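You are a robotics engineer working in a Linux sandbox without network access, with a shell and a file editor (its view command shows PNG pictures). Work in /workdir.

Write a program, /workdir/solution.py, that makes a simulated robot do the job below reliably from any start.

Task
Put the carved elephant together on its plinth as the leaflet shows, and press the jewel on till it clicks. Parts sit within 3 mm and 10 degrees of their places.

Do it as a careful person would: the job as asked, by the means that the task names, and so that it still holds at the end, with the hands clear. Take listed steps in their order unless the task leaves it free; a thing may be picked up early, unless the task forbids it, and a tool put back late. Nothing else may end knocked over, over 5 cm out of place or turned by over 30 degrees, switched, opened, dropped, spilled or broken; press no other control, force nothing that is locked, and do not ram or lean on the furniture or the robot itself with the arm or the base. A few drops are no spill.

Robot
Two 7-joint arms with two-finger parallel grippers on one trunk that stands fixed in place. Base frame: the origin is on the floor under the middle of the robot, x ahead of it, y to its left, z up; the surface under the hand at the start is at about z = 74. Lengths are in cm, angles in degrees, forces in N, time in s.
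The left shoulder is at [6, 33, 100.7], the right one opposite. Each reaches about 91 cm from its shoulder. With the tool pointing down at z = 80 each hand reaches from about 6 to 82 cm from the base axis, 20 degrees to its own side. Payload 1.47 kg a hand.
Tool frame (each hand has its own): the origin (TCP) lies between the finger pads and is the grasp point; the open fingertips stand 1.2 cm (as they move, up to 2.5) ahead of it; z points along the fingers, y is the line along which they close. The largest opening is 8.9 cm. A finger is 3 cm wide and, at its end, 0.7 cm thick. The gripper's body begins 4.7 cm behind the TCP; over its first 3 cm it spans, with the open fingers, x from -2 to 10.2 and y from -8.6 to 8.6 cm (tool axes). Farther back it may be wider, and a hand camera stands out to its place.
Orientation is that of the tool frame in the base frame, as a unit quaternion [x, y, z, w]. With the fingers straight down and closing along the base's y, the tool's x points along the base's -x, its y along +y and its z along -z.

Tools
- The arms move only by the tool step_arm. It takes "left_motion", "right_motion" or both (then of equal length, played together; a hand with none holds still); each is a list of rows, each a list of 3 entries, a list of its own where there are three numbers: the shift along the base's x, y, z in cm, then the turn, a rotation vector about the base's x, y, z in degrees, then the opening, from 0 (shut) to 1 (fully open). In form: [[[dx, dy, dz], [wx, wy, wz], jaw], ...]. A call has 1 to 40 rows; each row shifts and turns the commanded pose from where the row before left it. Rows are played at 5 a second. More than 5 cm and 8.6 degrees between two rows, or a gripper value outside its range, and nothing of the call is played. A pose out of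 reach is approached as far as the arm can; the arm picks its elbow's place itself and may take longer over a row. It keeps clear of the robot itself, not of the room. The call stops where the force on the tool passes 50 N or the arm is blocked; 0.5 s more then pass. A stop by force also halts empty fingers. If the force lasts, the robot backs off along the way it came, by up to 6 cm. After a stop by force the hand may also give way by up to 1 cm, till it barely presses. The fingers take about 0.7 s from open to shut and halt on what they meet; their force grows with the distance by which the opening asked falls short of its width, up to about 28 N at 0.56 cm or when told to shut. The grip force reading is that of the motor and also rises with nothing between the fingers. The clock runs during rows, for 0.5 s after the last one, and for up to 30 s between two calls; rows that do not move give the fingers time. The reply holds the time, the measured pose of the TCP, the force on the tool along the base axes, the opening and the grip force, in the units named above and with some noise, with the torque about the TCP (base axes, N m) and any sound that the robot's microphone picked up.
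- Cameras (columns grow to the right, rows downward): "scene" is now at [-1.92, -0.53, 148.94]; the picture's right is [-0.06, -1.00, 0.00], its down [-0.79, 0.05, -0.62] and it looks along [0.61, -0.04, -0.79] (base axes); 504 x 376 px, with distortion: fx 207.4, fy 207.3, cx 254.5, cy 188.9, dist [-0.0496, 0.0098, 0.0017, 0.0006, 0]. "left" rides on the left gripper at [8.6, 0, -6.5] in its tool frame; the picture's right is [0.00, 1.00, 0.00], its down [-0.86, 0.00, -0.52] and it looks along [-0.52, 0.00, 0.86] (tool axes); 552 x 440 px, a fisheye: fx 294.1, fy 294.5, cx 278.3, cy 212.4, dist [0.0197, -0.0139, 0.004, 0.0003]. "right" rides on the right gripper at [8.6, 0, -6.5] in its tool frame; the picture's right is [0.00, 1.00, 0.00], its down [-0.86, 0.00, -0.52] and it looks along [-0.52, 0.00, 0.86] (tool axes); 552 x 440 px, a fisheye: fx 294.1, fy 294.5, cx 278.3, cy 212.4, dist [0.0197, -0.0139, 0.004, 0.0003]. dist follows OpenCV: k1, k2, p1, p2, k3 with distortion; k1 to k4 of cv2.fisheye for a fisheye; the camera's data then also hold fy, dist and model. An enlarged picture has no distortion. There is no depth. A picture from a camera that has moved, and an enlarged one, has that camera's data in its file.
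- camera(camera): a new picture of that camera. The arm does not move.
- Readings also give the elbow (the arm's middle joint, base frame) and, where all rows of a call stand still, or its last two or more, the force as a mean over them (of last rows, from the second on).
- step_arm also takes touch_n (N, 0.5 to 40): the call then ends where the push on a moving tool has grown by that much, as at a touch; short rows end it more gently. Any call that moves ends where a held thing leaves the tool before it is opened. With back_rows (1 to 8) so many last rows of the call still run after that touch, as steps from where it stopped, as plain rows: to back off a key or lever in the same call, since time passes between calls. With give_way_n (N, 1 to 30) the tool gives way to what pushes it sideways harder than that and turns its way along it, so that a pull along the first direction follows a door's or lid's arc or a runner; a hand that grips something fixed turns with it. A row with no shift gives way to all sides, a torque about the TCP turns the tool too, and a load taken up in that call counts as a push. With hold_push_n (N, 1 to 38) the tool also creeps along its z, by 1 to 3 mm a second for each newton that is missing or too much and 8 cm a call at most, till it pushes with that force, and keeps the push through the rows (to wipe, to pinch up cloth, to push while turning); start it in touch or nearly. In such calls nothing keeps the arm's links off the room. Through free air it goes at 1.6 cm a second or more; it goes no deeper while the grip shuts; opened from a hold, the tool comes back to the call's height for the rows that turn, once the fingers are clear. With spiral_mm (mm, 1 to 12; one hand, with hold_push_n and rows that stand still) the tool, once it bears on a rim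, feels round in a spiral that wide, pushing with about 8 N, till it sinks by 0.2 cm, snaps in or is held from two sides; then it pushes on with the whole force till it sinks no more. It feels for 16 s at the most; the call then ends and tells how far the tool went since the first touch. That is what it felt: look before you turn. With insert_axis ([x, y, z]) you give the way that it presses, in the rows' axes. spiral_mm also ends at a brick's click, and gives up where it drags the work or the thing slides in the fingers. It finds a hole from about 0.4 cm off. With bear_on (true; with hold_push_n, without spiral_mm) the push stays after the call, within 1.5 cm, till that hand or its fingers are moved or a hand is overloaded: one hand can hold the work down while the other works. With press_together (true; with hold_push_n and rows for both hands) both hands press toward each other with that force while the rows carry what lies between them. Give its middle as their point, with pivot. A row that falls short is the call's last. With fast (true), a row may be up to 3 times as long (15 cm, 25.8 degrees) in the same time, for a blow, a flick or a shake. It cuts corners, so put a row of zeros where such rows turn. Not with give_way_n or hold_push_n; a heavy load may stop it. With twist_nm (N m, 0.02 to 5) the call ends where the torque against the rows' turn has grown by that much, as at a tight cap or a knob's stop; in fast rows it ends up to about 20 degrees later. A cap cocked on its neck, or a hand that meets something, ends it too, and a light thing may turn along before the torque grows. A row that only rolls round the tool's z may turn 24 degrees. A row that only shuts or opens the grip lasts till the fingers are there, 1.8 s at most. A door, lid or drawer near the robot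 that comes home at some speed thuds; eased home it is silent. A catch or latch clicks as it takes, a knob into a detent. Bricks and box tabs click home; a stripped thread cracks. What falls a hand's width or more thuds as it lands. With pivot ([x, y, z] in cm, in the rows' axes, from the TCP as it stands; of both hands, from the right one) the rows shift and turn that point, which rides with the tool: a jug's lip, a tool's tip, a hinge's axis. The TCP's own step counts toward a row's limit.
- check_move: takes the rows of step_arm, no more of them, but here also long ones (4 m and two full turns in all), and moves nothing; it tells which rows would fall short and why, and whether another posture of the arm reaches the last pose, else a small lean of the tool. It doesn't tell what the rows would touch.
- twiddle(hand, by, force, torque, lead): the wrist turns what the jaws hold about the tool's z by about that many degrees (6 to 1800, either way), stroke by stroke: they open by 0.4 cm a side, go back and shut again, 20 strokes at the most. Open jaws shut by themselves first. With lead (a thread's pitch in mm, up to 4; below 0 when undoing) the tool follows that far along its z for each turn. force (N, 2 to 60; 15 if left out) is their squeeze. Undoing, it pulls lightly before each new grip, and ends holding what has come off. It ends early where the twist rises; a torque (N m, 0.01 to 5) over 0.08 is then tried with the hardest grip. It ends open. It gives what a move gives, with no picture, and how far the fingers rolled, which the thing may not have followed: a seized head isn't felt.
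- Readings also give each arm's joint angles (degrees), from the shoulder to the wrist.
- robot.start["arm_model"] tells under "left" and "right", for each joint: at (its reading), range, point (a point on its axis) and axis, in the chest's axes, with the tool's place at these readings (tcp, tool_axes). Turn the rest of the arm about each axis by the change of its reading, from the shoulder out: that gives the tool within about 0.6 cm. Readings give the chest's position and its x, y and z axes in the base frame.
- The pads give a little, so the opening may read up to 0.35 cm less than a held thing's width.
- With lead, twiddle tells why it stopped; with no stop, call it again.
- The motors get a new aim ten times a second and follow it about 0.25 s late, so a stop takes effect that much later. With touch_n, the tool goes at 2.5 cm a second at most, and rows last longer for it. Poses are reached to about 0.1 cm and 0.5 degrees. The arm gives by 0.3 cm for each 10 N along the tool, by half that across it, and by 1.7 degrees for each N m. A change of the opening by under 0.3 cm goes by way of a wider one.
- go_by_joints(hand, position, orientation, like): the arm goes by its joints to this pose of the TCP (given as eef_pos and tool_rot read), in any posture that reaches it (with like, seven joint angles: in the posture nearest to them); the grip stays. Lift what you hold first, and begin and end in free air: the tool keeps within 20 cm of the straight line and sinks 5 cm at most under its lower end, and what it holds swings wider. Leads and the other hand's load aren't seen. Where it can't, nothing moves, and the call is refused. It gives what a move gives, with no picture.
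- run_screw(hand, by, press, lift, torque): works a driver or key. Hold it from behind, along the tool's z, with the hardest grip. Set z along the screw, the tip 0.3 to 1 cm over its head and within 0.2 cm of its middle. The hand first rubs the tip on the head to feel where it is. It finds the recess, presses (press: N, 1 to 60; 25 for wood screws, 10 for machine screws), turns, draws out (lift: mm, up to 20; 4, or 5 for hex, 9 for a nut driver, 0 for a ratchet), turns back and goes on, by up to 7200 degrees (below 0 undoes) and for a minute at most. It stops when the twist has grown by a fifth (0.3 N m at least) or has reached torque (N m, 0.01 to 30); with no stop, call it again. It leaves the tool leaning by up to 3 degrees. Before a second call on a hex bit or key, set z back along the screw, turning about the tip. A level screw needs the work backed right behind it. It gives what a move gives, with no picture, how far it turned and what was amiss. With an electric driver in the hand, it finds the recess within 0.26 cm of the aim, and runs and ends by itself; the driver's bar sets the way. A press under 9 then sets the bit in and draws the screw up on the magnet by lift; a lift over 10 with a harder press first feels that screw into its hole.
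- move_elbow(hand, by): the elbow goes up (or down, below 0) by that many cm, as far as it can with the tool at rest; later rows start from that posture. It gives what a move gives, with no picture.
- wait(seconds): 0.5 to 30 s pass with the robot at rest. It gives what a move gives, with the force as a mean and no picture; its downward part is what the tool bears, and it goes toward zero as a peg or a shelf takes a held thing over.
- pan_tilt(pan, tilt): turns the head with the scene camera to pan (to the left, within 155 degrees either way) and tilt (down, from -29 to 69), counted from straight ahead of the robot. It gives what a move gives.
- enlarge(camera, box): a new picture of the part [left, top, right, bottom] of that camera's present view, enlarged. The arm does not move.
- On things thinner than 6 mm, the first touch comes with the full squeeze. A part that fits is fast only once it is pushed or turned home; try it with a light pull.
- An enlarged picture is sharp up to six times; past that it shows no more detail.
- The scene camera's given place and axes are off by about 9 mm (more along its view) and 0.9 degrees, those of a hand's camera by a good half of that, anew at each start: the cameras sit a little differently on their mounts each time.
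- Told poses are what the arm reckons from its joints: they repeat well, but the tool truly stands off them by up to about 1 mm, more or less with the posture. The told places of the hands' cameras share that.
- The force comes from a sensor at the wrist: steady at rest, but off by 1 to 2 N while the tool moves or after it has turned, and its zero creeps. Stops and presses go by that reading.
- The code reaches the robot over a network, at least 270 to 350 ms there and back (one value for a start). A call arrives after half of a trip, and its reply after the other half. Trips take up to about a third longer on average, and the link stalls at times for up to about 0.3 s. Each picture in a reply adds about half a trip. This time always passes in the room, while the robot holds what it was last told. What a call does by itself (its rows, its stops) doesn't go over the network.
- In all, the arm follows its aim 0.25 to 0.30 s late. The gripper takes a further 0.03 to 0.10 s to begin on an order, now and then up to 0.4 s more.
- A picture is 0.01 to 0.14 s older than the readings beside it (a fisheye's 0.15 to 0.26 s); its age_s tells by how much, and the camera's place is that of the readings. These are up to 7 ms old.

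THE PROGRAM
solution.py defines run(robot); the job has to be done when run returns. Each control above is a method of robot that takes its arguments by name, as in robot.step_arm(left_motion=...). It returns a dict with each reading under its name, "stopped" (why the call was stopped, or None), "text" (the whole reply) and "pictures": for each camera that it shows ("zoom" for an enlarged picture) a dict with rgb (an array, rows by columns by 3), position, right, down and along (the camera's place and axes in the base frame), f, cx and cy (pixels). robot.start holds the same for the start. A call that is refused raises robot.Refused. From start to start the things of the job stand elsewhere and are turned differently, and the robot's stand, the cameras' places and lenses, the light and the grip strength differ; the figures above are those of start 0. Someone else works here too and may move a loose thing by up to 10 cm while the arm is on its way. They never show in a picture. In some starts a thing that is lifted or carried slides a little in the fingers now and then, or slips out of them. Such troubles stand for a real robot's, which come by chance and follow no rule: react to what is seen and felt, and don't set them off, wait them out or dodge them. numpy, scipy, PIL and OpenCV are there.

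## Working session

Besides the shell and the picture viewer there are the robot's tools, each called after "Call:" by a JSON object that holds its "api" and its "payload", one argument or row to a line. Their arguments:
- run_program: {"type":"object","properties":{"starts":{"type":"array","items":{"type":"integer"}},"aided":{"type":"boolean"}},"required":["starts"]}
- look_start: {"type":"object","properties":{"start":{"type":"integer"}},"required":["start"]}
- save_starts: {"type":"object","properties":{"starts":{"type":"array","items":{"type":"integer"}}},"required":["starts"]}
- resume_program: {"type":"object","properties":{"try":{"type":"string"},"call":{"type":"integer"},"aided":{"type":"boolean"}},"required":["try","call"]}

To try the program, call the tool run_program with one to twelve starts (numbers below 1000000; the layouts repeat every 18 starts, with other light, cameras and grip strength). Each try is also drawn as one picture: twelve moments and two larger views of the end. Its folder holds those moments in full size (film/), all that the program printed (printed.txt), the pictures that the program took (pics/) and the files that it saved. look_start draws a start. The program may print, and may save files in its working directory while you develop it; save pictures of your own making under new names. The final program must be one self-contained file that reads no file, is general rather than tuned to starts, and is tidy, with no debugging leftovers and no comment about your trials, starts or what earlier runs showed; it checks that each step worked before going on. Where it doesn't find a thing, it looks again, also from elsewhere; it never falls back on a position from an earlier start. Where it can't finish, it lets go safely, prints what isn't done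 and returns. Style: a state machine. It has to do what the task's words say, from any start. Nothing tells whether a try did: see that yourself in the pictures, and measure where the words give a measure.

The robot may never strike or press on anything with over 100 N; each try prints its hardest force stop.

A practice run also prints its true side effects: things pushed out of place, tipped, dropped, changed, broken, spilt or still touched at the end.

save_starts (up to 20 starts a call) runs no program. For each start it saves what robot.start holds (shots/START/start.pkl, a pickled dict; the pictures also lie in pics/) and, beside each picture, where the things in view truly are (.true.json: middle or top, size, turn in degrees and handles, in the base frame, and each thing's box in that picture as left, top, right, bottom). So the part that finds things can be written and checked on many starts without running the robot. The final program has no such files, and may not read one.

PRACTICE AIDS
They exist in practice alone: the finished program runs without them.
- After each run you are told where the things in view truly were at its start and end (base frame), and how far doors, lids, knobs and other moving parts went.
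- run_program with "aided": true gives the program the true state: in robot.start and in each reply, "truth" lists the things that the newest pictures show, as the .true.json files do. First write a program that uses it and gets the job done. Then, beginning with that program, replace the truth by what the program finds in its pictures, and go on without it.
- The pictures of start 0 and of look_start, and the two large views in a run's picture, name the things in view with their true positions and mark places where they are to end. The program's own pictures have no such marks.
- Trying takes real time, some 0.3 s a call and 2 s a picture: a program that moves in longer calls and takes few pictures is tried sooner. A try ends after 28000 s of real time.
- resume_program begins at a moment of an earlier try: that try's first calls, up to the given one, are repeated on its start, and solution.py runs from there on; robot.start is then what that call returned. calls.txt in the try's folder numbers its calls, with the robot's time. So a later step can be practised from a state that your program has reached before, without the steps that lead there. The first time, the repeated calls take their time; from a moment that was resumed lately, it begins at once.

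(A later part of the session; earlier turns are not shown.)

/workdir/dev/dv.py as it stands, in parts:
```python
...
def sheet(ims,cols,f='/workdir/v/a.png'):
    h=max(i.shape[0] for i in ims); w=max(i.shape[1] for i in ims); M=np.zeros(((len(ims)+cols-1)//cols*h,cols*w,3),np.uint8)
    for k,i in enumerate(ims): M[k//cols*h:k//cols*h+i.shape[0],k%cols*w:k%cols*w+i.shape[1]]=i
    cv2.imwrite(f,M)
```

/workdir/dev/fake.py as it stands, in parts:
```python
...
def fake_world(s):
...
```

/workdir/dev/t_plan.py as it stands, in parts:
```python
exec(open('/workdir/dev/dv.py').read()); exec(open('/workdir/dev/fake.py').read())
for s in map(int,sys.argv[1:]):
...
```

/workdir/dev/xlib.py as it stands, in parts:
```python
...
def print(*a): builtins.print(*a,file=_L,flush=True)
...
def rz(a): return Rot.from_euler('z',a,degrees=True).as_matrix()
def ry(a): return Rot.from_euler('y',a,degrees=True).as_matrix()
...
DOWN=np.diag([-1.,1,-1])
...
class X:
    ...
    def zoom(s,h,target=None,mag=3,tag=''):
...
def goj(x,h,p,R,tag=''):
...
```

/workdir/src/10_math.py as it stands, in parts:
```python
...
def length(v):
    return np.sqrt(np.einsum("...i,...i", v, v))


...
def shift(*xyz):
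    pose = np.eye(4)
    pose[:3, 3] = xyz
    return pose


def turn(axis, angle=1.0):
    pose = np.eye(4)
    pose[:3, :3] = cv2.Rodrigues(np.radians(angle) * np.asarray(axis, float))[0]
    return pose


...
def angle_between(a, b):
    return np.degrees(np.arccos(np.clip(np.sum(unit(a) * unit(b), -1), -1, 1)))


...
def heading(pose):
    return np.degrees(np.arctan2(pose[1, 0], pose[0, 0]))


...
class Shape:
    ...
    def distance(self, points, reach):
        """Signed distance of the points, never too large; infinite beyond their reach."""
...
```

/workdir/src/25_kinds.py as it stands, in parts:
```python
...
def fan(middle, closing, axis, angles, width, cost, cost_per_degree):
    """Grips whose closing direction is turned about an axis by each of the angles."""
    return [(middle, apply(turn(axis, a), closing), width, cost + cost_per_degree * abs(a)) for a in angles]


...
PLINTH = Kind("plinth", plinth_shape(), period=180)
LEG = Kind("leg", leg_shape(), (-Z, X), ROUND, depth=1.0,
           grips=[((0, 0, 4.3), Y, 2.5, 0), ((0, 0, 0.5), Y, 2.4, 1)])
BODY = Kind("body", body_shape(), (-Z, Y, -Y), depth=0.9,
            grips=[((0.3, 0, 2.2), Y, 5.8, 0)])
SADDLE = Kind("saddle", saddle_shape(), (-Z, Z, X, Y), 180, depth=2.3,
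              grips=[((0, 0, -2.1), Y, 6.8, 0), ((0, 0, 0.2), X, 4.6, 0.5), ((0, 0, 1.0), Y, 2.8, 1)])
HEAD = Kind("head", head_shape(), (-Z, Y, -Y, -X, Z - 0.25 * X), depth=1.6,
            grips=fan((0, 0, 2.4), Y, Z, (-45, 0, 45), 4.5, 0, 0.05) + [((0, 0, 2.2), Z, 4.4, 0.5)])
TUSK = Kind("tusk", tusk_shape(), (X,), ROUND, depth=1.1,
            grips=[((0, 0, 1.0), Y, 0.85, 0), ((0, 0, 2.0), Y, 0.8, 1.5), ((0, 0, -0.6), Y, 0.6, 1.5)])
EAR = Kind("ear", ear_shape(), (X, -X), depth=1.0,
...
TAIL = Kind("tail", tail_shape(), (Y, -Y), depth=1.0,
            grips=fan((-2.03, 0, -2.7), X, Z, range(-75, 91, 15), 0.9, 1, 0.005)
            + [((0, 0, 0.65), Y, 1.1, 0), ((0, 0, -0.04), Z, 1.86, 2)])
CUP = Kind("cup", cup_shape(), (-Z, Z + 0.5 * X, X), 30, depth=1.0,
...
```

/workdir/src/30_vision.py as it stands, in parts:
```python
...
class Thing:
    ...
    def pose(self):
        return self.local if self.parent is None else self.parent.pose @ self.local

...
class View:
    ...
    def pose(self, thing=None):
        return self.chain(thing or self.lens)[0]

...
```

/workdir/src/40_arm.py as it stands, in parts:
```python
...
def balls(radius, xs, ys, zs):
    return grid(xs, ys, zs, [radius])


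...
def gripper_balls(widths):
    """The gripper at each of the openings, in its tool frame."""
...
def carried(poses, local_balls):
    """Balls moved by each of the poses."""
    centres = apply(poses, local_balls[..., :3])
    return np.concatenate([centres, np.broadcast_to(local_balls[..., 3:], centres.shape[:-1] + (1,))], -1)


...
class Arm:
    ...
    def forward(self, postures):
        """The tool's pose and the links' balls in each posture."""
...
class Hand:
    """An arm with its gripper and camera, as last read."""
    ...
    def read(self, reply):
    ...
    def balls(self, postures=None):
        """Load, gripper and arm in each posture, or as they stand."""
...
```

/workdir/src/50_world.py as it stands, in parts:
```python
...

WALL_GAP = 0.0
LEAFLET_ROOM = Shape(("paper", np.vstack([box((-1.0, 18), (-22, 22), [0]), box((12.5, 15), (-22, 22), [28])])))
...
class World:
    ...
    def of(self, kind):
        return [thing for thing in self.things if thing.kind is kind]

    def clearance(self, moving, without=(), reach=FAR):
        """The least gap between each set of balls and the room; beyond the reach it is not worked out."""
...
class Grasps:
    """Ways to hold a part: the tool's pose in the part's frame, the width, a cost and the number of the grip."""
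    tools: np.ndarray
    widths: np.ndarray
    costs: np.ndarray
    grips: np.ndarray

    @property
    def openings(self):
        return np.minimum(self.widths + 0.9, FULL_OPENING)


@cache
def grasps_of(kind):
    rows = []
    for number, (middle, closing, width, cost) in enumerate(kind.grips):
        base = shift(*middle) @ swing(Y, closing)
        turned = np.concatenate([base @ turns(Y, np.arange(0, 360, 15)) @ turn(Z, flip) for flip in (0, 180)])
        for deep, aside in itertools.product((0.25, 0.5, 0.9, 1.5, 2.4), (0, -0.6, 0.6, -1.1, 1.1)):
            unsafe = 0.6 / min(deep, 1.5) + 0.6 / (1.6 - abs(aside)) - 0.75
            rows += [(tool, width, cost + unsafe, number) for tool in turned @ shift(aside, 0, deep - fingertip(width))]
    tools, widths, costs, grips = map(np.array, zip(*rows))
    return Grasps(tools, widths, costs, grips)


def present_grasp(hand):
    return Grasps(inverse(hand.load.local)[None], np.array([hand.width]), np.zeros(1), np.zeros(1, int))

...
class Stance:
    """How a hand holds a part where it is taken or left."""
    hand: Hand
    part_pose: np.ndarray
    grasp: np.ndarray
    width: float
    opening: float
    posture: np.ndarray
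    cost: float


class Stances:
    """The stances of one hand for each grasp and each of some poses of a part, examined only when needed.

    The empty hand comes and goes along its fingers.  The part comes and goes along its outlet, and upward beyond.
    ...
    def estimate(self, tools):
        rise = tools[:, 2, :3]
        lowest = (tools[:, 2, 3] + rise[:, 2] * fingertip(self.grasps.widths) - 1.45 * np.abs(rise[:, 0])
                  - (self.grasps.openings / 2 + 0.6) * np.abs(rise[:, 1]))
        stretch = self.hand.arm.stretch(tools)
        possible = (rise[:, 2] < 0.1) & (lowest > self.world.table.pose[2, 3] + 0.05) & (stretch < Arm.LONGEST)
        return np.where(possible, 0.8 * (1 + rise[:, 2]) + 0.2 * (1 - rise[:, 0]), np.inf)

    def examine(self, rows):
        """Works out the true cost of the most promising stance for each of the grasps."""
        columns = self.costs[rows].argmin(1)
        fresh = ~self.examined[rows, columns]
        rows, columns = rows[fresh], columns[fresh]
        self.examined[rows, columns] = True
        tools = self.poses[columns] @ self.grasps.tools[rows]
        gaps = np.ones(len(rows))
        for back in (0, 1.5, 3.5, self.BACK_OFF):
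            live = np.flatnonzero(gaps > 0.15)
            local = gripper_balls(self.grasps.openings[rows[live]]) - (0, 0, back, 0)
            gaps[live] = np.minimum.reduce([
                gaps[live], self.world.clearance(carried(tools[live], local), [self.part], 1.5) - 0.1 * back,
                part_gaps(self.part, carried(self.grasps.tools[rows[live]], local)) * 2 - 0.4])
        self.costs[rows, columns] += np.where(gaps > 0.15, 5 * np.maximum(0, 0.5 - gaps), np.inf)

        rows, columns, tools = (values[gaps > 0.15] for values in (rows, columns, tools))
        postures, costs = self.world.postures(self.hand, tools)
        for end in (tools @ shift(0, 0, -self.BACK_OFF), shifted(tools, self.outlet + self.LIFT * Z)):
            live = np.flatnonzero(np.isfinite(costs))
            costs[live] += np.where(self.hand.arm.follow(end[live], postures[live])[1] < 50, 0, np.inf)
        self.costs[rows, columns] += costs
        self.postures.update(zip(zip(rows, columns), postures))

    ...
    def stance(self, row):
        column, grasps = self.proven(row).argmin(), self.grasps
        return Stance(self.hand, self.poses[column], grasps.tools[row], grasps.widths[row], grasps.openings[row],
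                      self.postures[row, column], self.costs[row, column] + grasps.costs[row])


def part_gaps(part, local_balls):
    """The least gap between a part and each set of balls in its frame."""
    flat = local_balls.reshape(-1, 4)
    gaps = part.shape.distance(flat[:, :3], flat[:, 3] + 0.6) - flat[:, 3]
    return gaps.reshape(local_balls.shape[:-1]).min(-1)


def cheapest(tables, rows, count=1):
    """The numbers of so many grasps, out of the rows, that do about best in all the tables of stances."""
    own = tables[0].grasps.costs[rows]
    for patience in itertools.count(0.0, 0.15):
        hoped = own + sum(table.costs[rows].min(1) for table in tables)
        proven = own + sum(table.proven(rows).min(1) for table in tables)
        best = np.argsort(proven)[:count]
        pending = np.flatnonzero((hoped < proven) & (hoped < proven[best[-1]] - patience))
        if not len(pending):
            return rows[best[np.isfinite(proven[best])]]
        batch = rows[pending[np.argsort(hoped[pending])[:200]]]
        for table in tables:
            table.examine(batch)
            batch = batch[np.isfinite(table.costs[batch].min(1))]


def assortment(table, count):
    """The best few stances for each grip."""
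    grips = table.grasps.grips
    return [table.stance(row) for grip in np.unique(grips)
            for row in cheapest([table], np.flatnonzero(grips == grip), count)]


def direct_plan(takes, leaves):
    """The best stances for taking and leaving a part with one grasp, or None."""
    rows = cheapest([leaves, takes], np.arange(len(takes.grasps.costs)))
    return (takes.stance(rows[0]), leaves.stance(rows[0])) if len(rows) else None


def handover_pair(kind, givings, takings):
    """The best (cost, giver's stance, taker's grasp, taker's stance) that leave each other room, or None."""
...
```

```bash
cd /workdir && export OMP_NUM_THREADS=1 OPENBLAS_NUM_THREADS=1 && python3 - <<'E'
s=open('src/25_kinds.py').read()
s=s.replace('''grips=[((0, 0, 1.0), Y, 0.85, 0), ((0, 0, 2.0), Y, 0.8, 1.5), ((0, 0, -0.6), Y, 0.6, 1.5)])''','''grips=[((0, 0, 1.0), Y, 0.85, 0), ((0, 0, 1.45), Y, 0.85, 0), ((0, 0, 2.3), Y, 0.8, 1.5)])''')
s=s.replace('''            grips=fan((-2.03, 0, -2.7), X, Z, range(-75, 91, 15), 0.9, 1, 0.005)
            + [((0, 0, 0.65), Y, 1.1, 0), ((0, 0, -0.04), Z, 1.86, 2)])''','''            grips=[((0, 0, 0.65), Y, 1.1, 0), ((-2.03, 0, -2.8), Y, 0.9, 1.5), ((-2.03, 0, -2.8), X, 0.9, 1),
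                   ((-0.73, 0, -0.15), X - 0.8 * Z, 2.45, 1.5), ((0, 0, -0.04), Z, 1.86, 2),
                   ((-0.82, 0, -1.47), X + 1.7 * Z, 5.5, 2.5)])''')
open('src/25_kinds.py','w').write(s)
s=open('src/50_world.py').read()
s=s.replace("WALL_GAP = 0.0","WALL_GAP = 1.0")
s=s.replace('''    tools, widths, costs, grips = map(np.array, zip(*rows))
    return Grasps(tools, widths, costs, grips)
''','''    tools, widths, costs, grips = map(np.array, zip(*rows))
    fingers = carried(tools, gripper_balls(opening_for(widths))).reshape(-1, 4)
    gaps = (kind.shape.distance(fingers[:, :3], fingers[:, 3] + 0.6) - fingers[:, 3]).reshape(len(tools), -1).min(1)
    costs = costs + 10 * np.maximum(0, 0.4 - gaps)
    return Grasps(*(values[gaps > 0.3] for values in (tools, widths, costs, grips)))
''')
s=s.replace('''
    @property
    def openings(self):
        return np.minimum(self.widths + 0.9, FULL_OPENING)
''','''

def opening_for(width):
    return np.minimum(width + 0.9, FULL_OPENING)
''')
a=s.index("def part_gaps"); b=s.index("def cheapest")
s=s[:a]+s[b:]
s=s.replace('''        for back in (0, 1.5, 3.5, self.BACK_OFF):
            live = np.flatnonzero(gaps > 0.15)
            local = gripper_balls(self.grasps.openings[rows[live]]) - (0, 0, back, 0)
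            gaps[live] = np.minimum.reduce([
                gaps[live], self.world.clearance(carried(tools[live], local), [self.part], 1.5) - 0.1 * back,
                part_gaps(self.part, carried(self.grasps.tools[rows[live]], local)) * 2 - 0.4])
''','''        grippers = carried(tools, gripper_balls(opening_for(self.grasps.widths[rows])))
        moves = [-back * tools[:, :3, 2] for back in (0, 1.5, 3.5, self.BACK_OFF)]
        moves += [np.tile(self.outlet + up * Z, (len(rows), 1)) for up in (0, self.LIFT / 2, self.LIFT)]
        for move in moves:
            live = np.flatnonzero(gaps > 0.15)
            moved = grippers[live] + np.insert(move[live], 3, 0, axis=1)[:, None]
            gaps[live] = np.minimum(gaps[live], self.world.clearance(moved, [self.part], 1.3) - 0.1 * length(move[live]))
''')
s=s.replace("(self.grasps.openings / 2 + 0.6)","(opening_for(self.grasps.widths) / 2 + 0.6)")
s=s.replace('''grasps.widths[row], grasps.openings[row],
                      self.postures''','''grasps.widths[row],
                      self.postures''')
s=s.replace('''    opening: float
    posture: np.ndarray
    cost: float
''','''    posture: np.ndarray
    cost: float

    @property
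    def opening(self):
        return opening_for(self.width)
''')
open('src/50_world.py','w').write(s)
E
cat > dev/t_tusk.py <<'E'
exec(open('/workdir/dev/dv.py').read()); exec(open('/workdir/dev/fake.py').read())
def d(x): return 'p%.0f t%.0f'%(np.degrees(np.arcsin(x.grasp[2,2])),angle_between((x.part_pose@x.grasp)[:3,2],-Z))
for s in map(int,sys.argv[1:]):
  for flip in (0,180):
    w,c=fake_world(s); pl=w.of(PLINTH)[0]; L,R=w.hands; t0=time.time()
    if pl.pose[:3,0]@(R.arm.shoulder-pl.pose[:3,3])<0: pl.local=pl.local@turn(Z,180)
    P=pl.pose@turn(Z,flip); B=P@shift(0,0,PLINTH_TOP+LEG_TOP); H=B@shift(*NECK); M=np.diag([1,-1,1,1.])
    w.of(BODY)[0].put(B); w.of(HEAD)[0].put(H); w.of(SADDLE)[0].put(B@shift(0,0,BACK_TOP))
    for l,h in zip(w.of(LEG),LEG_HOLES): l.put(P@shift(*h+PLINTH_TOP*Z))
    G=grasps_of(TUSK); line='%d %4.0f'%(s,heading(P))
    for part,seat in zip(w.of(TUSK),(H@TUSK_SOCKET,H@M@TUSK_SOCKET@M)):
        tk=Stances(w,R,part,G,part.pose@TUSK.spins,2*Z)
        p=direct_plan(tk,Stances(w,R,part,G,seat@TUSK.spins,seat[:3,2]*2.6))
        if p: line+=' | %.1f+%.1f %s %s'%(p[0].cost,p[1].cost,d(p[0]),d(p[1]))
        else:
            a=assortment(tk,12); p=handover_pair(TUSK,a,assortment(Stances(w,L,part,G,seat@TUSK.spins,seat[:3,2]*2.6),30))
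            line+=' | takes %d HO '%len(a)+('%.1f %s %s'%(p[0],d(p[1]),d(p[3])) if p else 'NONE')
        part.put(seat)
    print(line,'%.0fs'%(time.time()-t0),flush=True)
E
(python3 dev/t_tusk.py 0 1 2 3 4 5 6 7 8 > v/o1.txt &  python3 dev/t_tusk.py 9 10 11 12 13 14 15 16 17 > v/o2.txt; wait); cat v/o1.txt v/o2.txt
```

```text
0  179 | takes 2 HO NONE | takes 0 HO NONE 14s
0   -1 | takes 2 HO NONE | takes 0 HO NONE 12s
1  179 | takes 24 HO NONE | takes 24 HO NONE 18s
1   -1 | takes 24 HO NONE | takes 24 HO NONE 13s
2 -176 | 4.7+5.1 p15 t16 p15 t50 | takes 24 HO NONE 13s
2    4 | 4.7+5.2 p15 t16 p15 t50 | 4.7+5.1 p15 t16 p15 t50 5s
3 -119 | takes 2 HO NONE | takes 0 HO NONE 13s
3   61 | takes 2 HO NONE | takes 0 HO NONE 12s
4  -81 | takes 6 HO NONE | takes 0 HO NONE 13s
4   99 | takes 6 HO NONE | takes 0 HO NONE 11s
5 -159 | takes 6 HO NONE | takes 2 HO NONE 12s
5   21 | takes 6 HO NONE | takes 2 HO NONE 9s
6  177 | 4.7+4.4 p15 t16 p15 t64 | takes 16 HO NONE 18s
6   -3 | 4.7+5.2 p15 t16 p15 t50 | 4.7+4.8 p15 t16 p15 t50 7s
7  -79 | 4.7+5.0 p15 t16 p15 t50 | 4.7+5.4 p15 t16 p15 t50 7s
7  101 | 4.7+4.3 p15 t16 p15 t64 | 4.7+5.0 p15 t16 p15 t50 6s
8  -71 | takes 24 HO NONE | takes 24 HO NONE 22s
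8  109 | takes 24 HO NONE | takes 24 HO NONE 20s
9  -99 | takes 24 HO NONE | takes 24 HO NONE 21s
9   81 | takes 24 HO NONE | takes 24 HO NONE 22s
10  -84 | takes 10 HO NONE | takes 0 HO NONE 14s
10   96 | 5.5+4.3 p15 t16 p15 t64 | takes 0 HO NONE 7s
11 -173 | 4.7+5.0 p15 t16 p15 t50 | takes 0 HO NONE 8s
11    7 | 4.7+5.2 p15 t16 p15 t50 | takes 0 HO NONE 8s
12  -86 | takes 2 HO NONE | takes 0 HO NONE 19s
12   94 | takes 2 HO NONE | takes 0 HO NONE 21s
13  178 | 4.7+5.1 p15 t16 p15 t50 | takes 24 HO NONE 16s
13   -2 | 4.7+5.2 p15 t16 p15 t50 | 4.7+4.9 p15 t16 p15 t50 6s
14  -91 | takes 24 HO NONE | takes 0 HO NONE 13s
14   89 | 4.8+5.1 p15 t16 p15 t50 | takes 0 HO NONE 9s
15  144 | takes 6 HO NONE | takes 0 HO NONE 8s
15  -36 | takes 6 HO NONE | takes 0 HO NONE 5s
16 -130 | takes 24 HO NONE | takes 0 HO NONE 13s
16   50 | 4.7+4.7 p15 t16 p15 t64 | takes 0 HO NONE 9s
17  151 | takes 24 HO NONE | takes 24 HO NONE 21s
17  -29 | takes 24 HO NONE | takes 24 HO NONE 17s
```

```bash
cd /workdir && export OMP_NUM_THREADS=1 OPENBLAS_NUM_THREADS=1 && python3 - <<'E'
exec(open('/workdir/dev/dv.py').read())
L=pickle.load(open('runs/005_start8/log.pkl','rb'))
print(Counter(l['tag'] for l in L))
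g=lambda l:(255*(l['pic']['rgb'][...,::-1]/255)**(1/1.5)).astype(np.uint8)
ims=[cv2.resize(g(l),None,fx=.75,fy=.75,interpolation=cv2.INTER_AREA) for l in L if l['tag']=='tusk'][:4]
L=pickle.load(open('runs/007_start8/log.pkl','rb'))
ims+=[cv2.resize(g(l),None,fx=.75,fy=.75,interpolation=cv2.INTER_AREA) for l in L if l['tag'] in('tusk_pre','tusk')][:4]
sheet(ims,4)
E
```

```text
Counter({'plinth': 12, 'body': 10, 'saddle': 9, 'tusk': 8, 'ear': 8, 'jewel': 8, 'leg': 7, 'head': 6, 'tail': 5, 'plinth_wide': 5, 'body_wide': 4, 'tusk_wide': 3, 'ear_wide': 3, 'leg_wide': 3, 'jewel_wide': 3, 'saddle_wide': 3, 'cup': 3, 'head_wide': 2, 'tail_wide': 2, 'cup_wide': 1})
```

View /workdir/v/a.png

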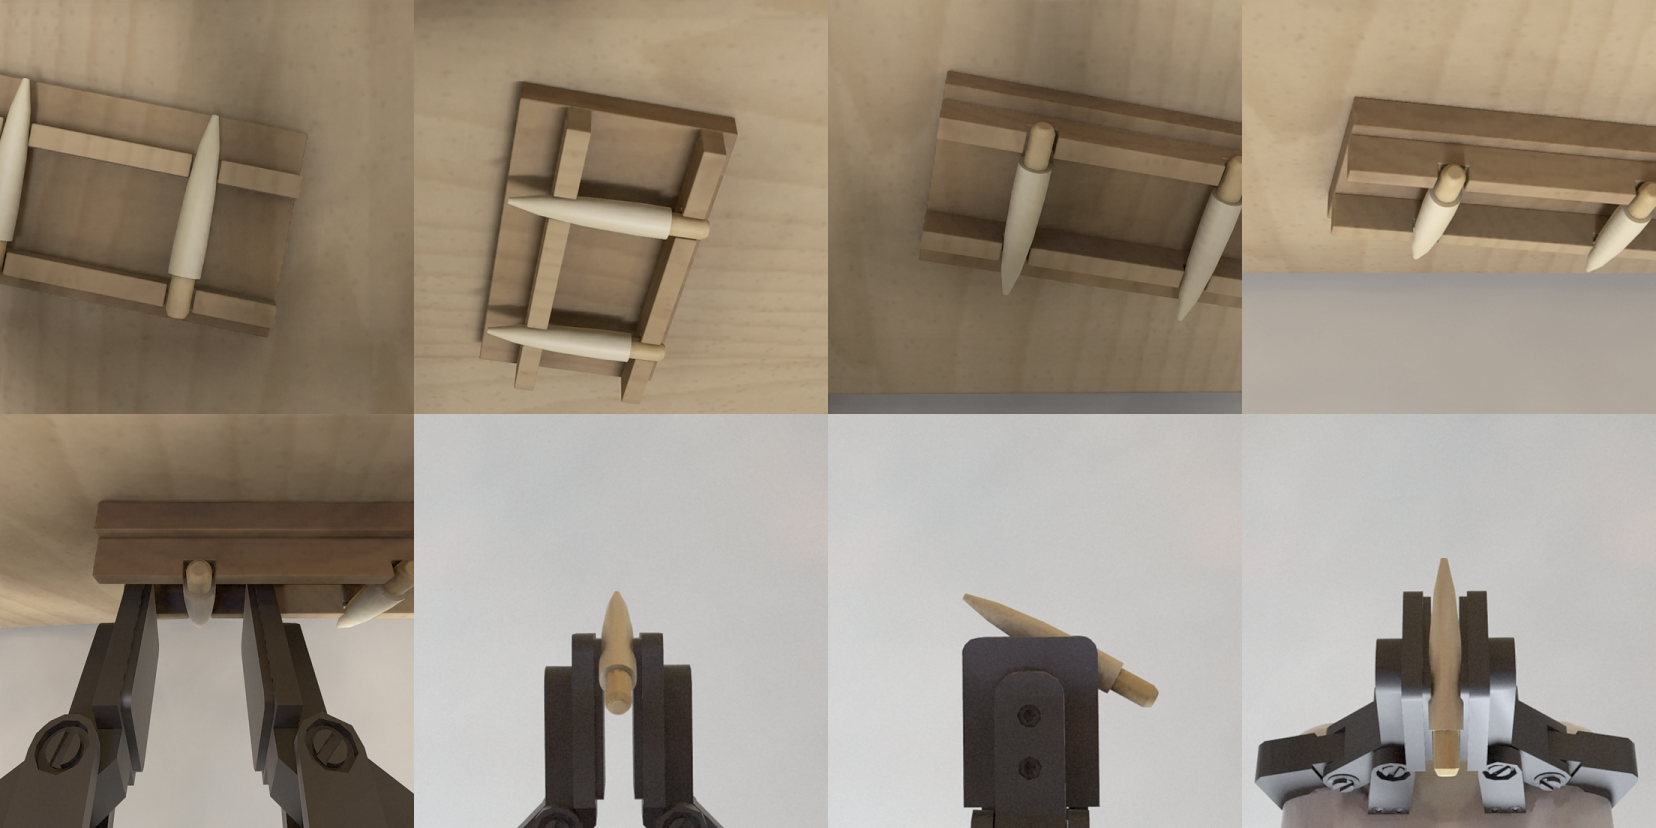

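```bash
cd /workdir && cat > dev/e6.py <<'E'
def run(robot):
    x=X(robot); G=np.array([46,-2,100.])
    x.move('left',jaw=.2); x.move('right',jaw=.2)
    for name,RL,RR in (('facing',rz(-90)@ry(-60)@DOWN,rz(90)@ry(-60)@DOWN),('crossed',rz(-60)@ry(-60)@DOWN@rz(-90),rz(60)@ry(-60)@DOWN)):
        goj(x,'left',G-RL[:,2]*9,RL); goj(x,'right',G-RR[:,2]*9,RR)
        for d in (6,5,4.4,4.0,3.7):
            for h,R in (('left',RL),('right',RR)):
                r=x.move(h,G-R[:,2]*d,R,step=.5,touch_n=3)
                builtins.print(name,d,h,np.round(x.pose(h)[0]-(G-R[:,2]*d),2),r['stopped'],r[h+'_contact_force'])
        x.zoom('right',G,2.5)
        for h,R in (('left',RL),('right',RR)): r=x.move(h,G-R[:,2]*10,R)
    builtins.print(r['text']); z=x.log[-1]['pic']; builtins.print({k:v for k,v in z.items() if k!='rgb'})
E
cat dev/xlib.py dev/e6.py > solution.py
```

```text
(no output)
```

Call:
{"api": "run_program", "payload": {
  "starts": [0],
  "aided": true
}}

```text
start 0: the program ran to its end; ended at 55 s after 32 calls; force stops 0; side effects: none; picture: runs/009_start0/film.png
truly, at the start (base frame, cm): oval plinth middle [60.6, -2.1, 74.9], turned -1.0 degrees; elephant leg middle [55.6, 11.7, 77.2], turned 141.0 degrees; elephant leg middle [59.4, 16.5, 77.2], turned 169.0 degrees; elephant leg middle [62.8, -14.4, 77.2], turned -49.0 degrees; elephant leg middle [60.7, 11.0, 77.2], turned -166.0 degrees; elephant body middle [48.9, 24.2, 77.9], turned 111.0 degrees; elephant head middle [68.2, -27.1, 77.0], turned -102.0 degrees; elephant ear middle [57.4, -25.4, 78.1], turned 79.0 degrees; elephant ear middle [56.2, -31.9, 78.1], turned 79.0 degrees; elephant tail middle [64.2, -9.3, 74.5], turned -76.0 degrees; wooden tusk middle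 [75.4, -42.6, 75.7], turned -115.0 degrees; wooden tusk middle [80.0, -44.8, 75.7], turned -115.0 degrees; saddle middle [43.0, -18.4, 76.2], turned 26.0 degrees; lotus cup middle [52.6, -13.0, 75.5], turned 96.0 degrees; flame jewel middle [45.7, 3.3, 75.7], turned -39.0 degrees; ear holder middle [56.1, -31.9, 76.6], turned -101.0 degrees
truly, at the end (base frame, cm): oval plinth middle [60.6, -2.1, 74.9], turned -1.0 degrees; elephant leg middle [55.6, 11.7, 77.2], turned 141.0 degrees; elephant leg middle [59.4, 16.5, 77.2], turned 169.0 degrees; elephant leg middle [62.8, -14.4, 77.2], turned -49.0 degrees; elephant leg middle [60.7, 11.0, 77.2], turned -166.0 degrees; elephant body middle [48.9, 24.2, 77.9], turned 111.0 degrees; elephant head middle [68.2, -27.1, 77.0], turned -102.0 degrees; elephant ear middle [57.4, -25.4, 78.1], turned 79.0 degrees; elephant ear middle [56.2, -31.9, 78.1], turned 79.0 degrees; elephant tail middle [64.2, -9.3, 74.5], turned -76.0 degrees; wooden tusk middle [75.4, -42.6, 75.7], turned -115.0 degrees; wooden tusk middle [80.0, -44.8, 75.7], turned -115.0 degrees; saddle middle [43.0, -18.4, 76.2], turned 26.0 degrees; lotus cup middle [52.6, -13.0, 75.5], turned 96.0 degrees; flame jewel middle [45.7, 3.3, 75.7], turned -39.0 degrees; ear holder middle [56.1, -31.9, 76.6], turned -101.0 degrees
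0.0, 0.1, 0.2]
facing 4.0 left [-0.01  0.01 -0.07] None [0.3, 0.0, 0.2]
facing 4.0 right [ 0.06 -0.02  0.03] None [-0.2, -0.3, -0.1]
facing 3.7 left [-0.02 -0.04  0.01] None [0.1, -0.2, -0.1]
facing 3.7 right [-0.09 -0.01 -0.1 ] None [-0.6, 0.5, -0.2]
crossed 6 left [-0.01 -0.05  0.06] None [0.0, -0.2, 0.0]
crossed 6 right [ 0.01 -0.03  0.07] None [0.2, 0.1, 0.0]
crossed 5 left [-0.01  0.01  0.01] None [0.1, 0.1, -0.1]
crossed 5 right [-0.03  0.01  0.02] None [-0.1, 0.5, 0.1]
crossed 4.4 left [ 0.04 -0.04 -0.04] None [-0.1, 0.0, 0.0]
crossed 4.4 right [-0.01 -0.04  0.01] None [0.0, -0.4, 0.1]
crossed 4.0 left [ 0.05 -0.03  0.06] None [0.4, 0.2, 0.3]
crossed 4.0 right [-0.11 -0.23  0.19] stopped in row 1 (right hand): the force on the tool changed by as much as was asked (hand on the other arm); the commanded pose now lies on the row's line, as far along as the tool got [-0.7, -0.5, 0.7]
crossed 3.7 left [ 0.07  0.19 -0.01] stopped in row 1 (left hand): the force on the tool changed by as much as was asked (hand on the other arm); the commanded pose now lies on the row's line, as far along as the tool got [0.2, 0.4, -0.2]
crossed 3.7 right [-0.19 -0.35  0.23] stopped in row 2 (right hand): the force on the tool changed by as much as was asked (hand on the other arm); the commanded pose now lies on the row's line, as far along as the tool got [-0.2, -0.3, 0.2]
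clock: 54.6
left_eef_pos: [41.63, 5.49, 105.03]
left_tool_rot: [-0.225, 0.837, -0.482, 0.13]
left_contact_force: [-0.1, 0.1, 0.1]
left_wrist_torque: [-0.01, 0.0, -0.01]
left_width: 1.76
left_finger_force: 0.1
left_joint angles: [40.4, -31.5, -4.0, 151.5, 81.7, 18.8, 174.9]
left_elbow: [-2.01, 40.31, 128.39]
right_eef_pos: [41.61, -9.54, 104.95]
right_tool_rot: [-0.433, 0.75, 0.248, 0.433]
right_contact_force: [0.0, -0.4, 0.4]
right_wrist_torque: [-0.01, 0.01, 0.01]
right_width: 1.76
right_finger_force: 0.1
right_joint angles: [41.3, -37.7, -11.8, 155.8, 71.2, 20.9, 88.5]
right_elbow: [-3.72, -43.0, 127.0]
right joints allow a turn about the tool's z of: [90.0, -360.0]
chest position: [-0.01, -0.01, 100.72]
chest axes: [[1.0, 0.0, 0.0002], [0.0, 1.0, 0.0001], [-0.0002, -0.0001, 1.0]]
head pan, tilt: [-3.6, 52.0]
hardest press of base, trunk or arm so far: 79 N
stops so far: 1
{'position': array([ 39.27, -13.75,  97.86]), 'right': array([-0.8668,  0.4986,  0.0054]), 'down': array([-0.0016, -0.0135,  0.9999]), 'along': array([0.4986, 0.8668, 0.0125]), 'f': 656.1, 'cx': 278.0, 'cy': 173.6, 'age_s': 0.211}
```

```bash
cd /workdir && cut -c1-330 runs/009_start0/log.txt | sed -n '1,5p;15,21p'; cut -c1-200 runs/009_start0/calls.txt | sed -n '1,5p;17,21p'
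```

```text
move 0.9s 1.3 [44.3, 13.35, 99.99] F [0.0, 0.1, 0.0] w 1.76 0.0 q [40.2, -8.8, -12.3, 120.8, -2.0, 67.8, -151.2] None []
move 1.1s 2.9 [46.25, -26.7, 102.27] F [0.1, -0.1, 0.2] w 1.76 0.1 q [47.7, -16.8, -34.4, 121.8, -9.9, 72.5, -162.5] None []
goj 4.0s [ 46.     5.79 104.5 ] [ 22.9  -9.4  -9.7 130.5  67.5  63.8  67.5] 8.2 [46.02, 5.78, 104.48] F [0.5, 0.1, -0.6] w 1.76 0.0 q [22.9, -9.3, -9.7, 130.3, 67.2, 63.9, 67.7] None []
goj 3.5s [ 46.    -9.79 104.5 ] [ 85.4 -36.4 -66.9 135.   34.   44.6  85.4] 12.5 [46.17, -17.52, 103.47] F [-1.1, -0.1, 0.9] w 1.76 0.0 q [61.3, -23.6, -46.4, 127.6, 11.3, 59.9, -50.9] stopped (right hand): the arm was blocked (forearm on something outside); the commanded pose is now the measured one []
move 1.4s 14.5 [45.96, 3.2, 102.95] F [0.2, 0.1, -0.2] w 1.76 0.1 q [24.7, -6.9, -7.6, 130.3, 70.5, 60.3, 66.3] None []
zoom  [166, 172, 386, 348]
move 0.9s 30.9 [45.95, 6.6, 104.96] F [-0.3, -0.3, -0.1] w 1.76 0.1 q [21.9, -10.1, -9.9, 130.3, 66.1, 65.0, 68.4] None []
move 1.1s 32.1 [45.93, -10.57, 105.04] F [0.1, 0.6, -0.2] w 1.76 0.1 q [54.4, -16.4, -44.9, 131.9, 56.3, 62.0, 70.2] None []
goj 2.3s [ 42.1    4.75 104.5 ] [ 43.5 -29.1  -6.1 150.1  84.9  17.2 171.4] 35.2 [42.13, 4.79, 104.44] F [-0.3, 0.4, -0.1] w 1.76 0.0 q [41.4, -29.0, -4.6, 150.0, 85.3, 18.5, 171.3] None []
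goj 1.4s [ 42.1   -8.75 104.5 ] [ 44.4 -35.3 -13.5 154.4  74.2  19.3  85.7] 37.0 [42.12, -8.76, 104.45] F [0.0, -0.1, -0.4] w 1.76 0.0 q [43.5, -35.2, -12.8, 154.4, 74.9, 19.8, 85.1] None []
move 1.8s 39.1 [43.39, 2.45, 103.06] F [0.0, -0.2, 0.0] w 1.76 0.1 q [43.1, -22.0, -3.9, 145.5, 95.3, 16.8, 162.7] None []
move 1.8s 41.1 [43.41, -6.53, 103.07] F [0.2, 0.1, 0.0] w 1.76 0.0 q [47.8, -28.2, -13.8, 150.3, 85.4, 17.1, 76.4] None []
1 1.3 s step_arm
2 2.9 s step_arm
3 8.2 s go_by_joints
4 12.5 s go_by_joints
5 14.5 s step_arm
17 32.1 s step_arm
18 35.2 s go_by_joints
19 37.0 s go_by_joints
20 39.1 s step_arm
21 41.1 s step_arm
```

View /workdir/runs/009_start0/film.png

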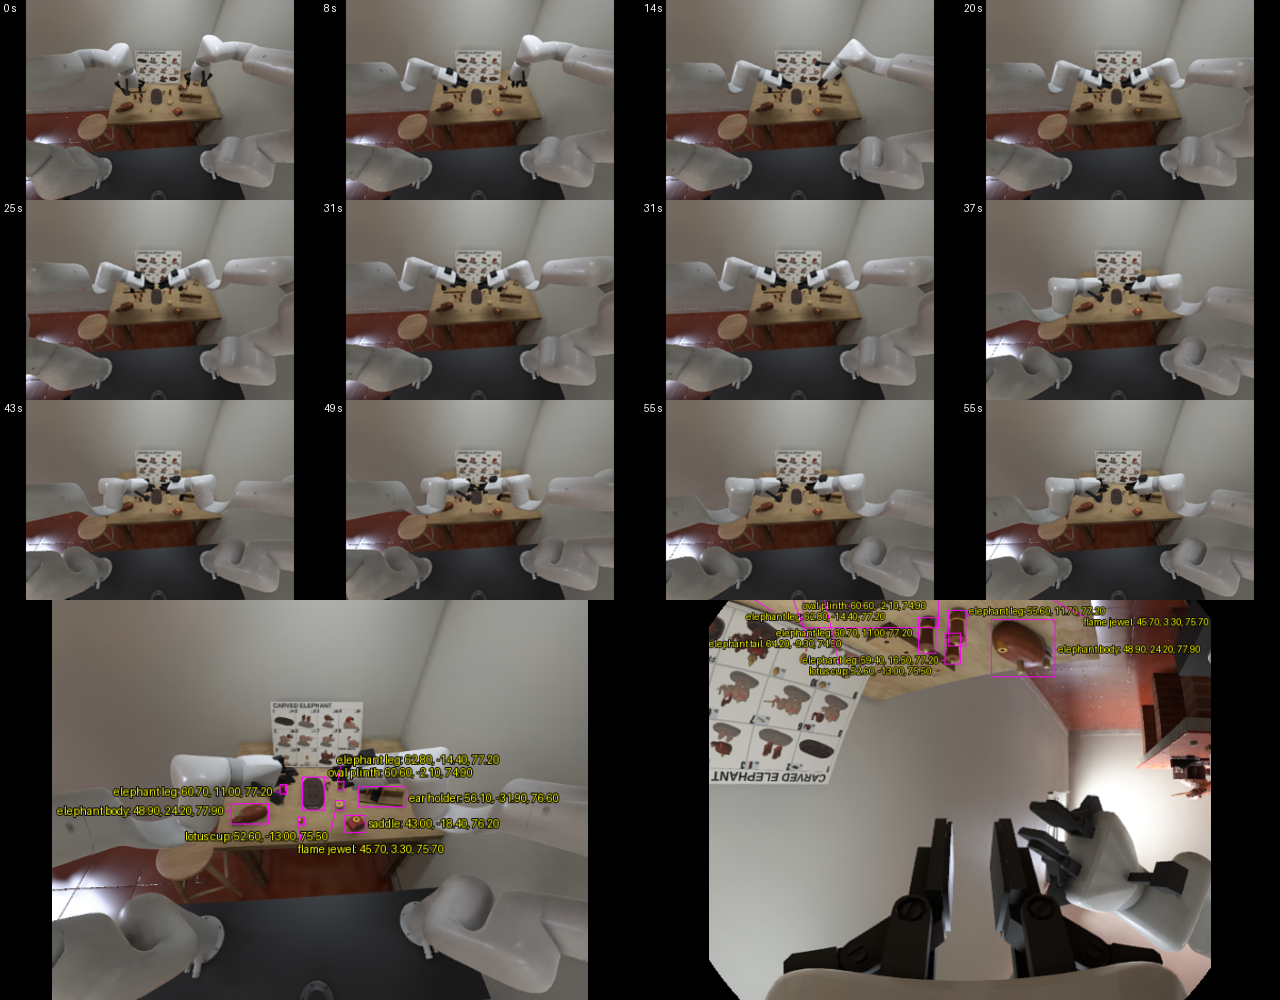

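```bash
cd /workdir && export OMP_NUM_THREADS=1 OPENBLAS_NUM_THREADS=1 && python3 - <<'E'
exec(open('/workdir/dev/dv.py').read())
st=pickle.load(open('shots/0/start.pkl','rb')); h=Hand(st,'right')
for q in ([61.3,-23.6,-46.4,127.6,11.3,59.9,-50.9],[54.4, -16.4, -44.9, 131.9, 56.3, 62.0, 70.2],[41.3, -37.7, -11.8, 155.8, 71.2, 20.9, 88.5],h.posture,REST_POSTURE):
    T,B=h.arm.forward(np.array([q])); y=B[0,:,1]-B[0,:,3]; print(T[0,:3,3],y.min().round(1),y.argmin())
for s in range(18):
    st=pickle.load(open(f'shots/{s}/start.pkl','rb')); o=''
    for n in ('left','right'):
        h=Hand(st,n); T,B=h.arm.forward(np.linspace(h.posture,REST_POSTURE,8)); o+=f'{h.posture.round()} {T[0,:3,3].round()} '
    print(s,o,(B[...,1]-B[...,3]).min(1).round(1)[[0,2,4,7]],st['head pan, tilt'])
E
grep -h "blocked" runs/00[56]*/log.txt | cut -c1-300
```

```text
[ 46.14 -17.54 103.45] -53.6 9
[ 45.96 -10.62 105.06] -50.7 9
[ 41.59  -9.55 104.93] -53.9 9
[ 46.25 -26.72 102.27] -49.9 9
[ 39.4  -33.02 115.51] -45.0 9
0 [  40.   -9.  -12.  121.   -2.   68. -151.] [ 44.  13. 100.] [  48.  -17.  -34.  122.  -10.   72. -162.] [ 46. -27. 102.]  [-49.9 -49.5 -48.3 -45. ] [-3.6, 52.0]
1 [  35.  -10.   -8.  116.   -2.   74. -152.] [ 44.  14. 104.] [  30.  -18.  -15.  130.   -5.   68. -163.] [ 44. -24.  99.]  [-48.  -47.7 -46.9 -45. ] [-2.5, 50.8]
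2 [  33.   -7.    9.  108.    1.   78. -139.] [ 39.   3. 106.] [  76.  -27.  -66.  119.  -26.   74. -160.] [ 49. -34. 101.]  [-56.4 -54.7 -51.5 -45. ] [-14.3, 54.0]
3 [  41.   -8.  -12.  112.   -2.   76. -150.] [ 45.  12. 105.] [-81. -24.  75. 117.  24.  72. 164.] [ 51. -30.  99.]  [-39. -39. -39. -45.] [-7.3, 52.8]
4 [  64.  -17.  -36.  124.  -10.   70. -147.] [ 43.  16. 101.] [  44.  -18.  -19.  116.   -6.   81. -153.] [ 42. -18. 108.]  [-48.4 -48.3 -47.5 -45. ] [-4.5, 49.5]
5 [-30. -15.  -1. 118.  -0.  77. 150.] [ 40.  53. 106.] [  63.  -37.  -42.  128.  -24.   82. -149.] [ 41. -29. 104.]  [-58.4 -55.1 -51.  -45. ] [1.4, 40.4]
6 [  38.  -19.  -14.  119.   -5.   79. -155.] [ 42.  19. 107.] [  69.  -22.  -49.  123.  -17.   73. -153.] [ 46. -24. 101.]  [-53.  -52.2 -50.1 -45. ] [-3.6, 55.5]
7 [  27.   -6.    2.  114.    0.   72. -150.] [ 45.  11. 102.] [  73.  -29.  -57.  125.  -25.   73. -153.] [ 46. -29. 100.]  [-56.4 -54.5 -51.2 -45. ] [-5.8, 56.3]
8 [  58.  -17.  -31.  122.   -9.   73. -149.] [ 43.  17. 103.] [  48.   -9.  -38.  118.   -6.   69. -168.] [ 50. -27. 101.]  [-47.3 -48.2 -47.9 -45. ] [1.9, 52.0]
9 [  11.   14.   27.   86.   -6.   81. -142.] [ 51.   3. 105.] [-67. -23.  46. 122.  16.  75. 152.] [ 45. -42. 103.]  [-48.1 -45.1 -43.3 -45. ] [-12.6, 57.7]
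10 [  63.  -13.  -42.  122.  -10.   68. -155.] [ 47.  21. 100.] [  37.  -19.  -14.  124.   -5.   75. -155.] [ 42. -20. 104.]  [-48.4 -48.  -47.2 -45. ] [-0.2, 51.2]
11 [  33.   -8.    8.  110.    1.   77. -140.] [ 39.   4. 106.] [  58.  -39.  -32.  124.  -20.   90. -148.] [ 37. -27. 109.]  [-57.9 -54.4 -50.4 -45. ] [-9.0, 54.3]
12 [  27.   -4.    3.  117.    0.   66. -150.] [45. 10. 99.] [  20.  -28.   -5.  127.   -2.   81. -164.] [ 39. -25. 106.]  [-48.4 -47.4 -46.4 -45. ] [4.3, 54.6]
13 [  40.  -14.  -14.  117.   -3.   76. -153.] [ 43.  16. 105.] [-64. -36.  51. 120.  27.  85. 158.] [ 44. -31. 105.]  [-39.  -39.  -39.4 -45. ] [0.1, 54.8]
14 [-47. -16.  11. 116.   3.  79. 143.] [ 39.  56. 107.] [-57. -20.  50. 124.  16.  70. 166.] [ 47. -33. 100.]  [-41.3 -40.2 -40.4 -45. ] [-1.8, 52.8]
15 [  28.   -2.    4.  113.    0.   69. -148.] [ 46.   8. 100.] [-59. -14.  44. 115.  10.  76. 162.] [ 48. -40. 104.]  [-47.  -44.2 -42.6 -45. ] [-9.4, 50.2]
16 [  40.  -11.  -13.  118.   -2.   73. -152.] [ 44.  14. 103.] [  20.  -25.   -4.  123.   -2.   82. -163.] [ 40. -24. 107.]  [-47.7 -47.  -46.2 -45. ] [-3.5, 52.3]
17 [  42.  -15.   -5.  114.   -1.   82. -142.] [ 38.   9. 108.] [-66. -39.  55. 128.  31.  78. 155.] [ 44. -31. 100.]  [-39. -39. -39. -45.] [1.4, 53.9]
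goj 1.2s [ 62.   -39.96  89.6 ] [-22.5  30.5   3.7  90.8  32.2  74.2  57.7] 33.5 [62.2, -33.4, 89.46] F [2.5, 1.5, 6.1] w 8.89 0.1 q [-11.0, 27.7, 1.4, 93.2, 25.7, 70.0, 66.7] stopped (right hand): the arm was blocked (forearm on something outside); the commanded pose is now the measured one []
goj 3.6s [ 33.97 -22.8   91.39] [  21.3  -38.7    0.8  161.7   -3.7   48.9 -155.8] 134.6 [34.25, -22.37, 91.09] F [1.3, 0.7, 1.9] w 8.89 0.1 q [20.7, -34.1, 3.6, 158.4, -4.9, 51.2, -123.8] stopped (right hand): the arm was blocked (forearm on something outside); the commanded pose is now the measure
goj 1.2s [ 39.9  -41.26  90.7 ] [-30.8  -5.1  -1.  135.3  30.6  72.5  43. ] 168.3 [39.93, -35.85, 89.89] F [3.1, 1.8, 5.8] w 8.89 0.0 q [-16.0, -10.4, -0.7, 140.0, 21.5, 64.7, 61.7] stopped (right hand): the arm was blocked; the commanded pose is now the measured one []
goj 2.6s [ 39.86 -21.51  88.06] [ 28.6 -28.9  -7.6 173.4  25.8   3.  145.4] 266.3 [39.92, -21.56, 87.95] F [1.1, 0.5, 2.5] w 8.89 0.0 q [27.0, -28.3, -5.2, 172.7, 29.7, 3.9, 142.2] stopped (right hand): the arm was blocked (forearm on something outside); the commanded pose is now the measured one []
goj 4.8s [ 40.9 -16.2  95.9] [ 24.  -15.1   1.6 134.    0.5  61.1  29.3] 46.4 [35.11, -10.66, 94.12] F [-1.4, -0.7, -3.0] w 0.49 20.3 q [23.3, -36.6, 4.4, 165.7, 73.2, 33.8, -99.8] stopped (right hand): the arm was blocked (forearm on something outside); the commanded pose is now the measured one []
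goj 4.1s [ 49.83 -42.21  88.97] [ -25.5    6.8    0.8  124.4   33.6   61.2 -123.4] 60.6 [49.84, -33.39, 91.32] F [-1.2, -0.3, -2.1] w 2.2 0.0 q [-26.4, 1.0, 13.9, 127.2, 30.9, 60.3, -97.6] stopped (right hand): the arm was blocked (hand on something outside); the commanded pose is now the measured o
move 1.6s 62.0 [50.29, -34.29, 89.42] F [-1.1, -0.5, -2.3] w 2.69 0.1 q [-26.9, 3.6, 13.5, 127.7, 32.0, 57.4, -105.9] stopped in row 3 (right hand): the arm was blocked; the commanded pose is now the measured one []
move 2.2s 64.0 [50.73, -34.4, 88.33] F [-0.2, 0.1, -0.1] w 2.69 0.1 q [-26.6, 5.1, 13.6, 127.9, 32.3, 55.2, -109.5] stopped in row 1 (right hand): the arm was blocked (hand on something outside); the commanded pose is now the measured one []
move 2.5s 65.9 [51.04, -34.43, 87.47] F [0.1, -0.7, 0.2] w 2.69 0.0 q [-26.5, 6.4, 13.7, 127.9, 32.6, 53.6, -112.4] stopped in row 1 (right hand): the arm was blocked (hand on something outside); the commanded pose is now the measured one []
move 2.7s 71.3 [51.31, -34.35, 87.25] F [0.1, -0.2, -0.1] w 0.0 17.2 q [-26.5, 6.8, 13.9, 128.0, 33.2, 52.9, -114.9] stopped in row 5 (right hand): the arm was blocked (hand on something outside); the commanded pose is now the measured one []
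move 1.8s 72.7 [50.33, -33.83, 87.58] F [0.2, -0.2, -0.2] w 0.0 17.9 q [-26.7, 6.3, 13.8, 127.9, 32.9, 56.0, -116.4] stopped in row 3 (right hand): the arm was blocked (hand on something outside); the commanded pose is now the measured one []
 -1.210e+02] 97.3 [51.38, -34.31, 93.96] F [0.7, 2.9, 0.4] w 0.0 17.7 q [-13.5, 2.8, 0.3, 120.0, 27.6, 66.2, -111.6] stopped (right hand): the arm was blocked (forearm on something outside); the commanded pose is now the measured one []
move 2.1s 98.7 [51.45, -34.36, 91.3] F [0.1, -2.5, -0.1] w 0.0 17.9 q [-13.7, 4.8, 0.3, 122.4, 30.1, 62.3, -116.1] stopped in row 3 (right hand): the arm was blocked; the commanded pose is now the measured one []
move 1.8s 99.9 [51.74, -34.58, 91.02] F [0.0, 1.3, -0.8] w 0.0 17.6 q [-13.7, 5.0, 0.3, 122.7, 30.4, 61.0, -117.0] stopped in row 2 (right hand): the arm was blocked; the commanded pose is now the measured one []
```

```bash
cd /workdir && export OMP_NUM_THREADS=1 OPENBLAS_NUM_THREADS=1 && python3 - <<'E'
exec(open('/workdir/dev/dv.py').read())
st=pickle.load(open('shots/8/start.pkl','rb')); h=Hand(st,'right')
for f in ('runs/005_start8/log.txt','runs/006_start8/log.txt'):
  for l in open(f):
    if 'stopped' in l:
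        q=eval(l.split(' q ')[1].split(']')[0]+']'); h.width=float(l.split(' w ')[1].split()[0]); B=h.balls(np.array([q]))[0]; y=B[:,1]-B[:,3]; print(y.min().round(1),y.argmin()-len(B)+len(h.arm.links),B[y.argmin()])
E
```

```text
-51.0 15 [ 54.89 -46.4  111.22   4.6 ]
-51.0 -3 [ 56.53 -48.2   95.71   2.8 ]
-50.9 -3 [ 56.15 -48.07  95.56   2.8 ]
-51.1 -3 [ 53.01 -48.31  95.61   2.8 ]
-51.2 -3 [ 33.88 -48.36  94.35   2.8 ]
-51.2 -3 [ 33.73 -48.43  94.49   2.8 ]
-48.4 9 [ -2.82 -42.93 128.11   5.5 ]
-51.0 15 [ 33.27 -46.38 113.08   4.6 ]
-49.2 9 [  0.41 -43.66 128.68   5.5 ]
-49.2 9 [ -3.42 -43.69 127.63   5.5 ]
-42.0 9 [ 13.27 -36.46 130.07   5.5 ]
-50.3 19 [ 49.1  -45.44 114.87   4.9 ]
-51.5 19 [ 49.15 -46.56 112.83   4.9 ]
-51.4 19 [ 49.37 -46.51 111.79   4.9 ]
-51.5 19 [ 49.56 -46.56 110.96   4.9 ]
-51.4 19 [ 49.58 -46.51 110.64   4.9 ]
-51.4 19 [ 49.58 -46.54 110.73   4.9 ]
-51.0 15 [ 42.24 -46.35 115.59   4.6 ]
-51.3 19 [ 51.14 -46.42 114.87   4.9 ]
-51.4 19 [ 51.06 -46.5  114.65   4.9 ]
```

```bash
cd /workdir && cat > solution.py <<'E'
import pickle
def run(robot):
    S=[]
    for pan,tilt in ((-80,30),(-75,65),(75,35)):
        robot.pan_tilt(pan=pan,tilt=tilt); S.append(robot.camera(camera='scene')['pictures']['scene'])
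    pickle.dump((S,robot.start),open('scene.pkl','wb'))
E
```

```text
(no output)
```

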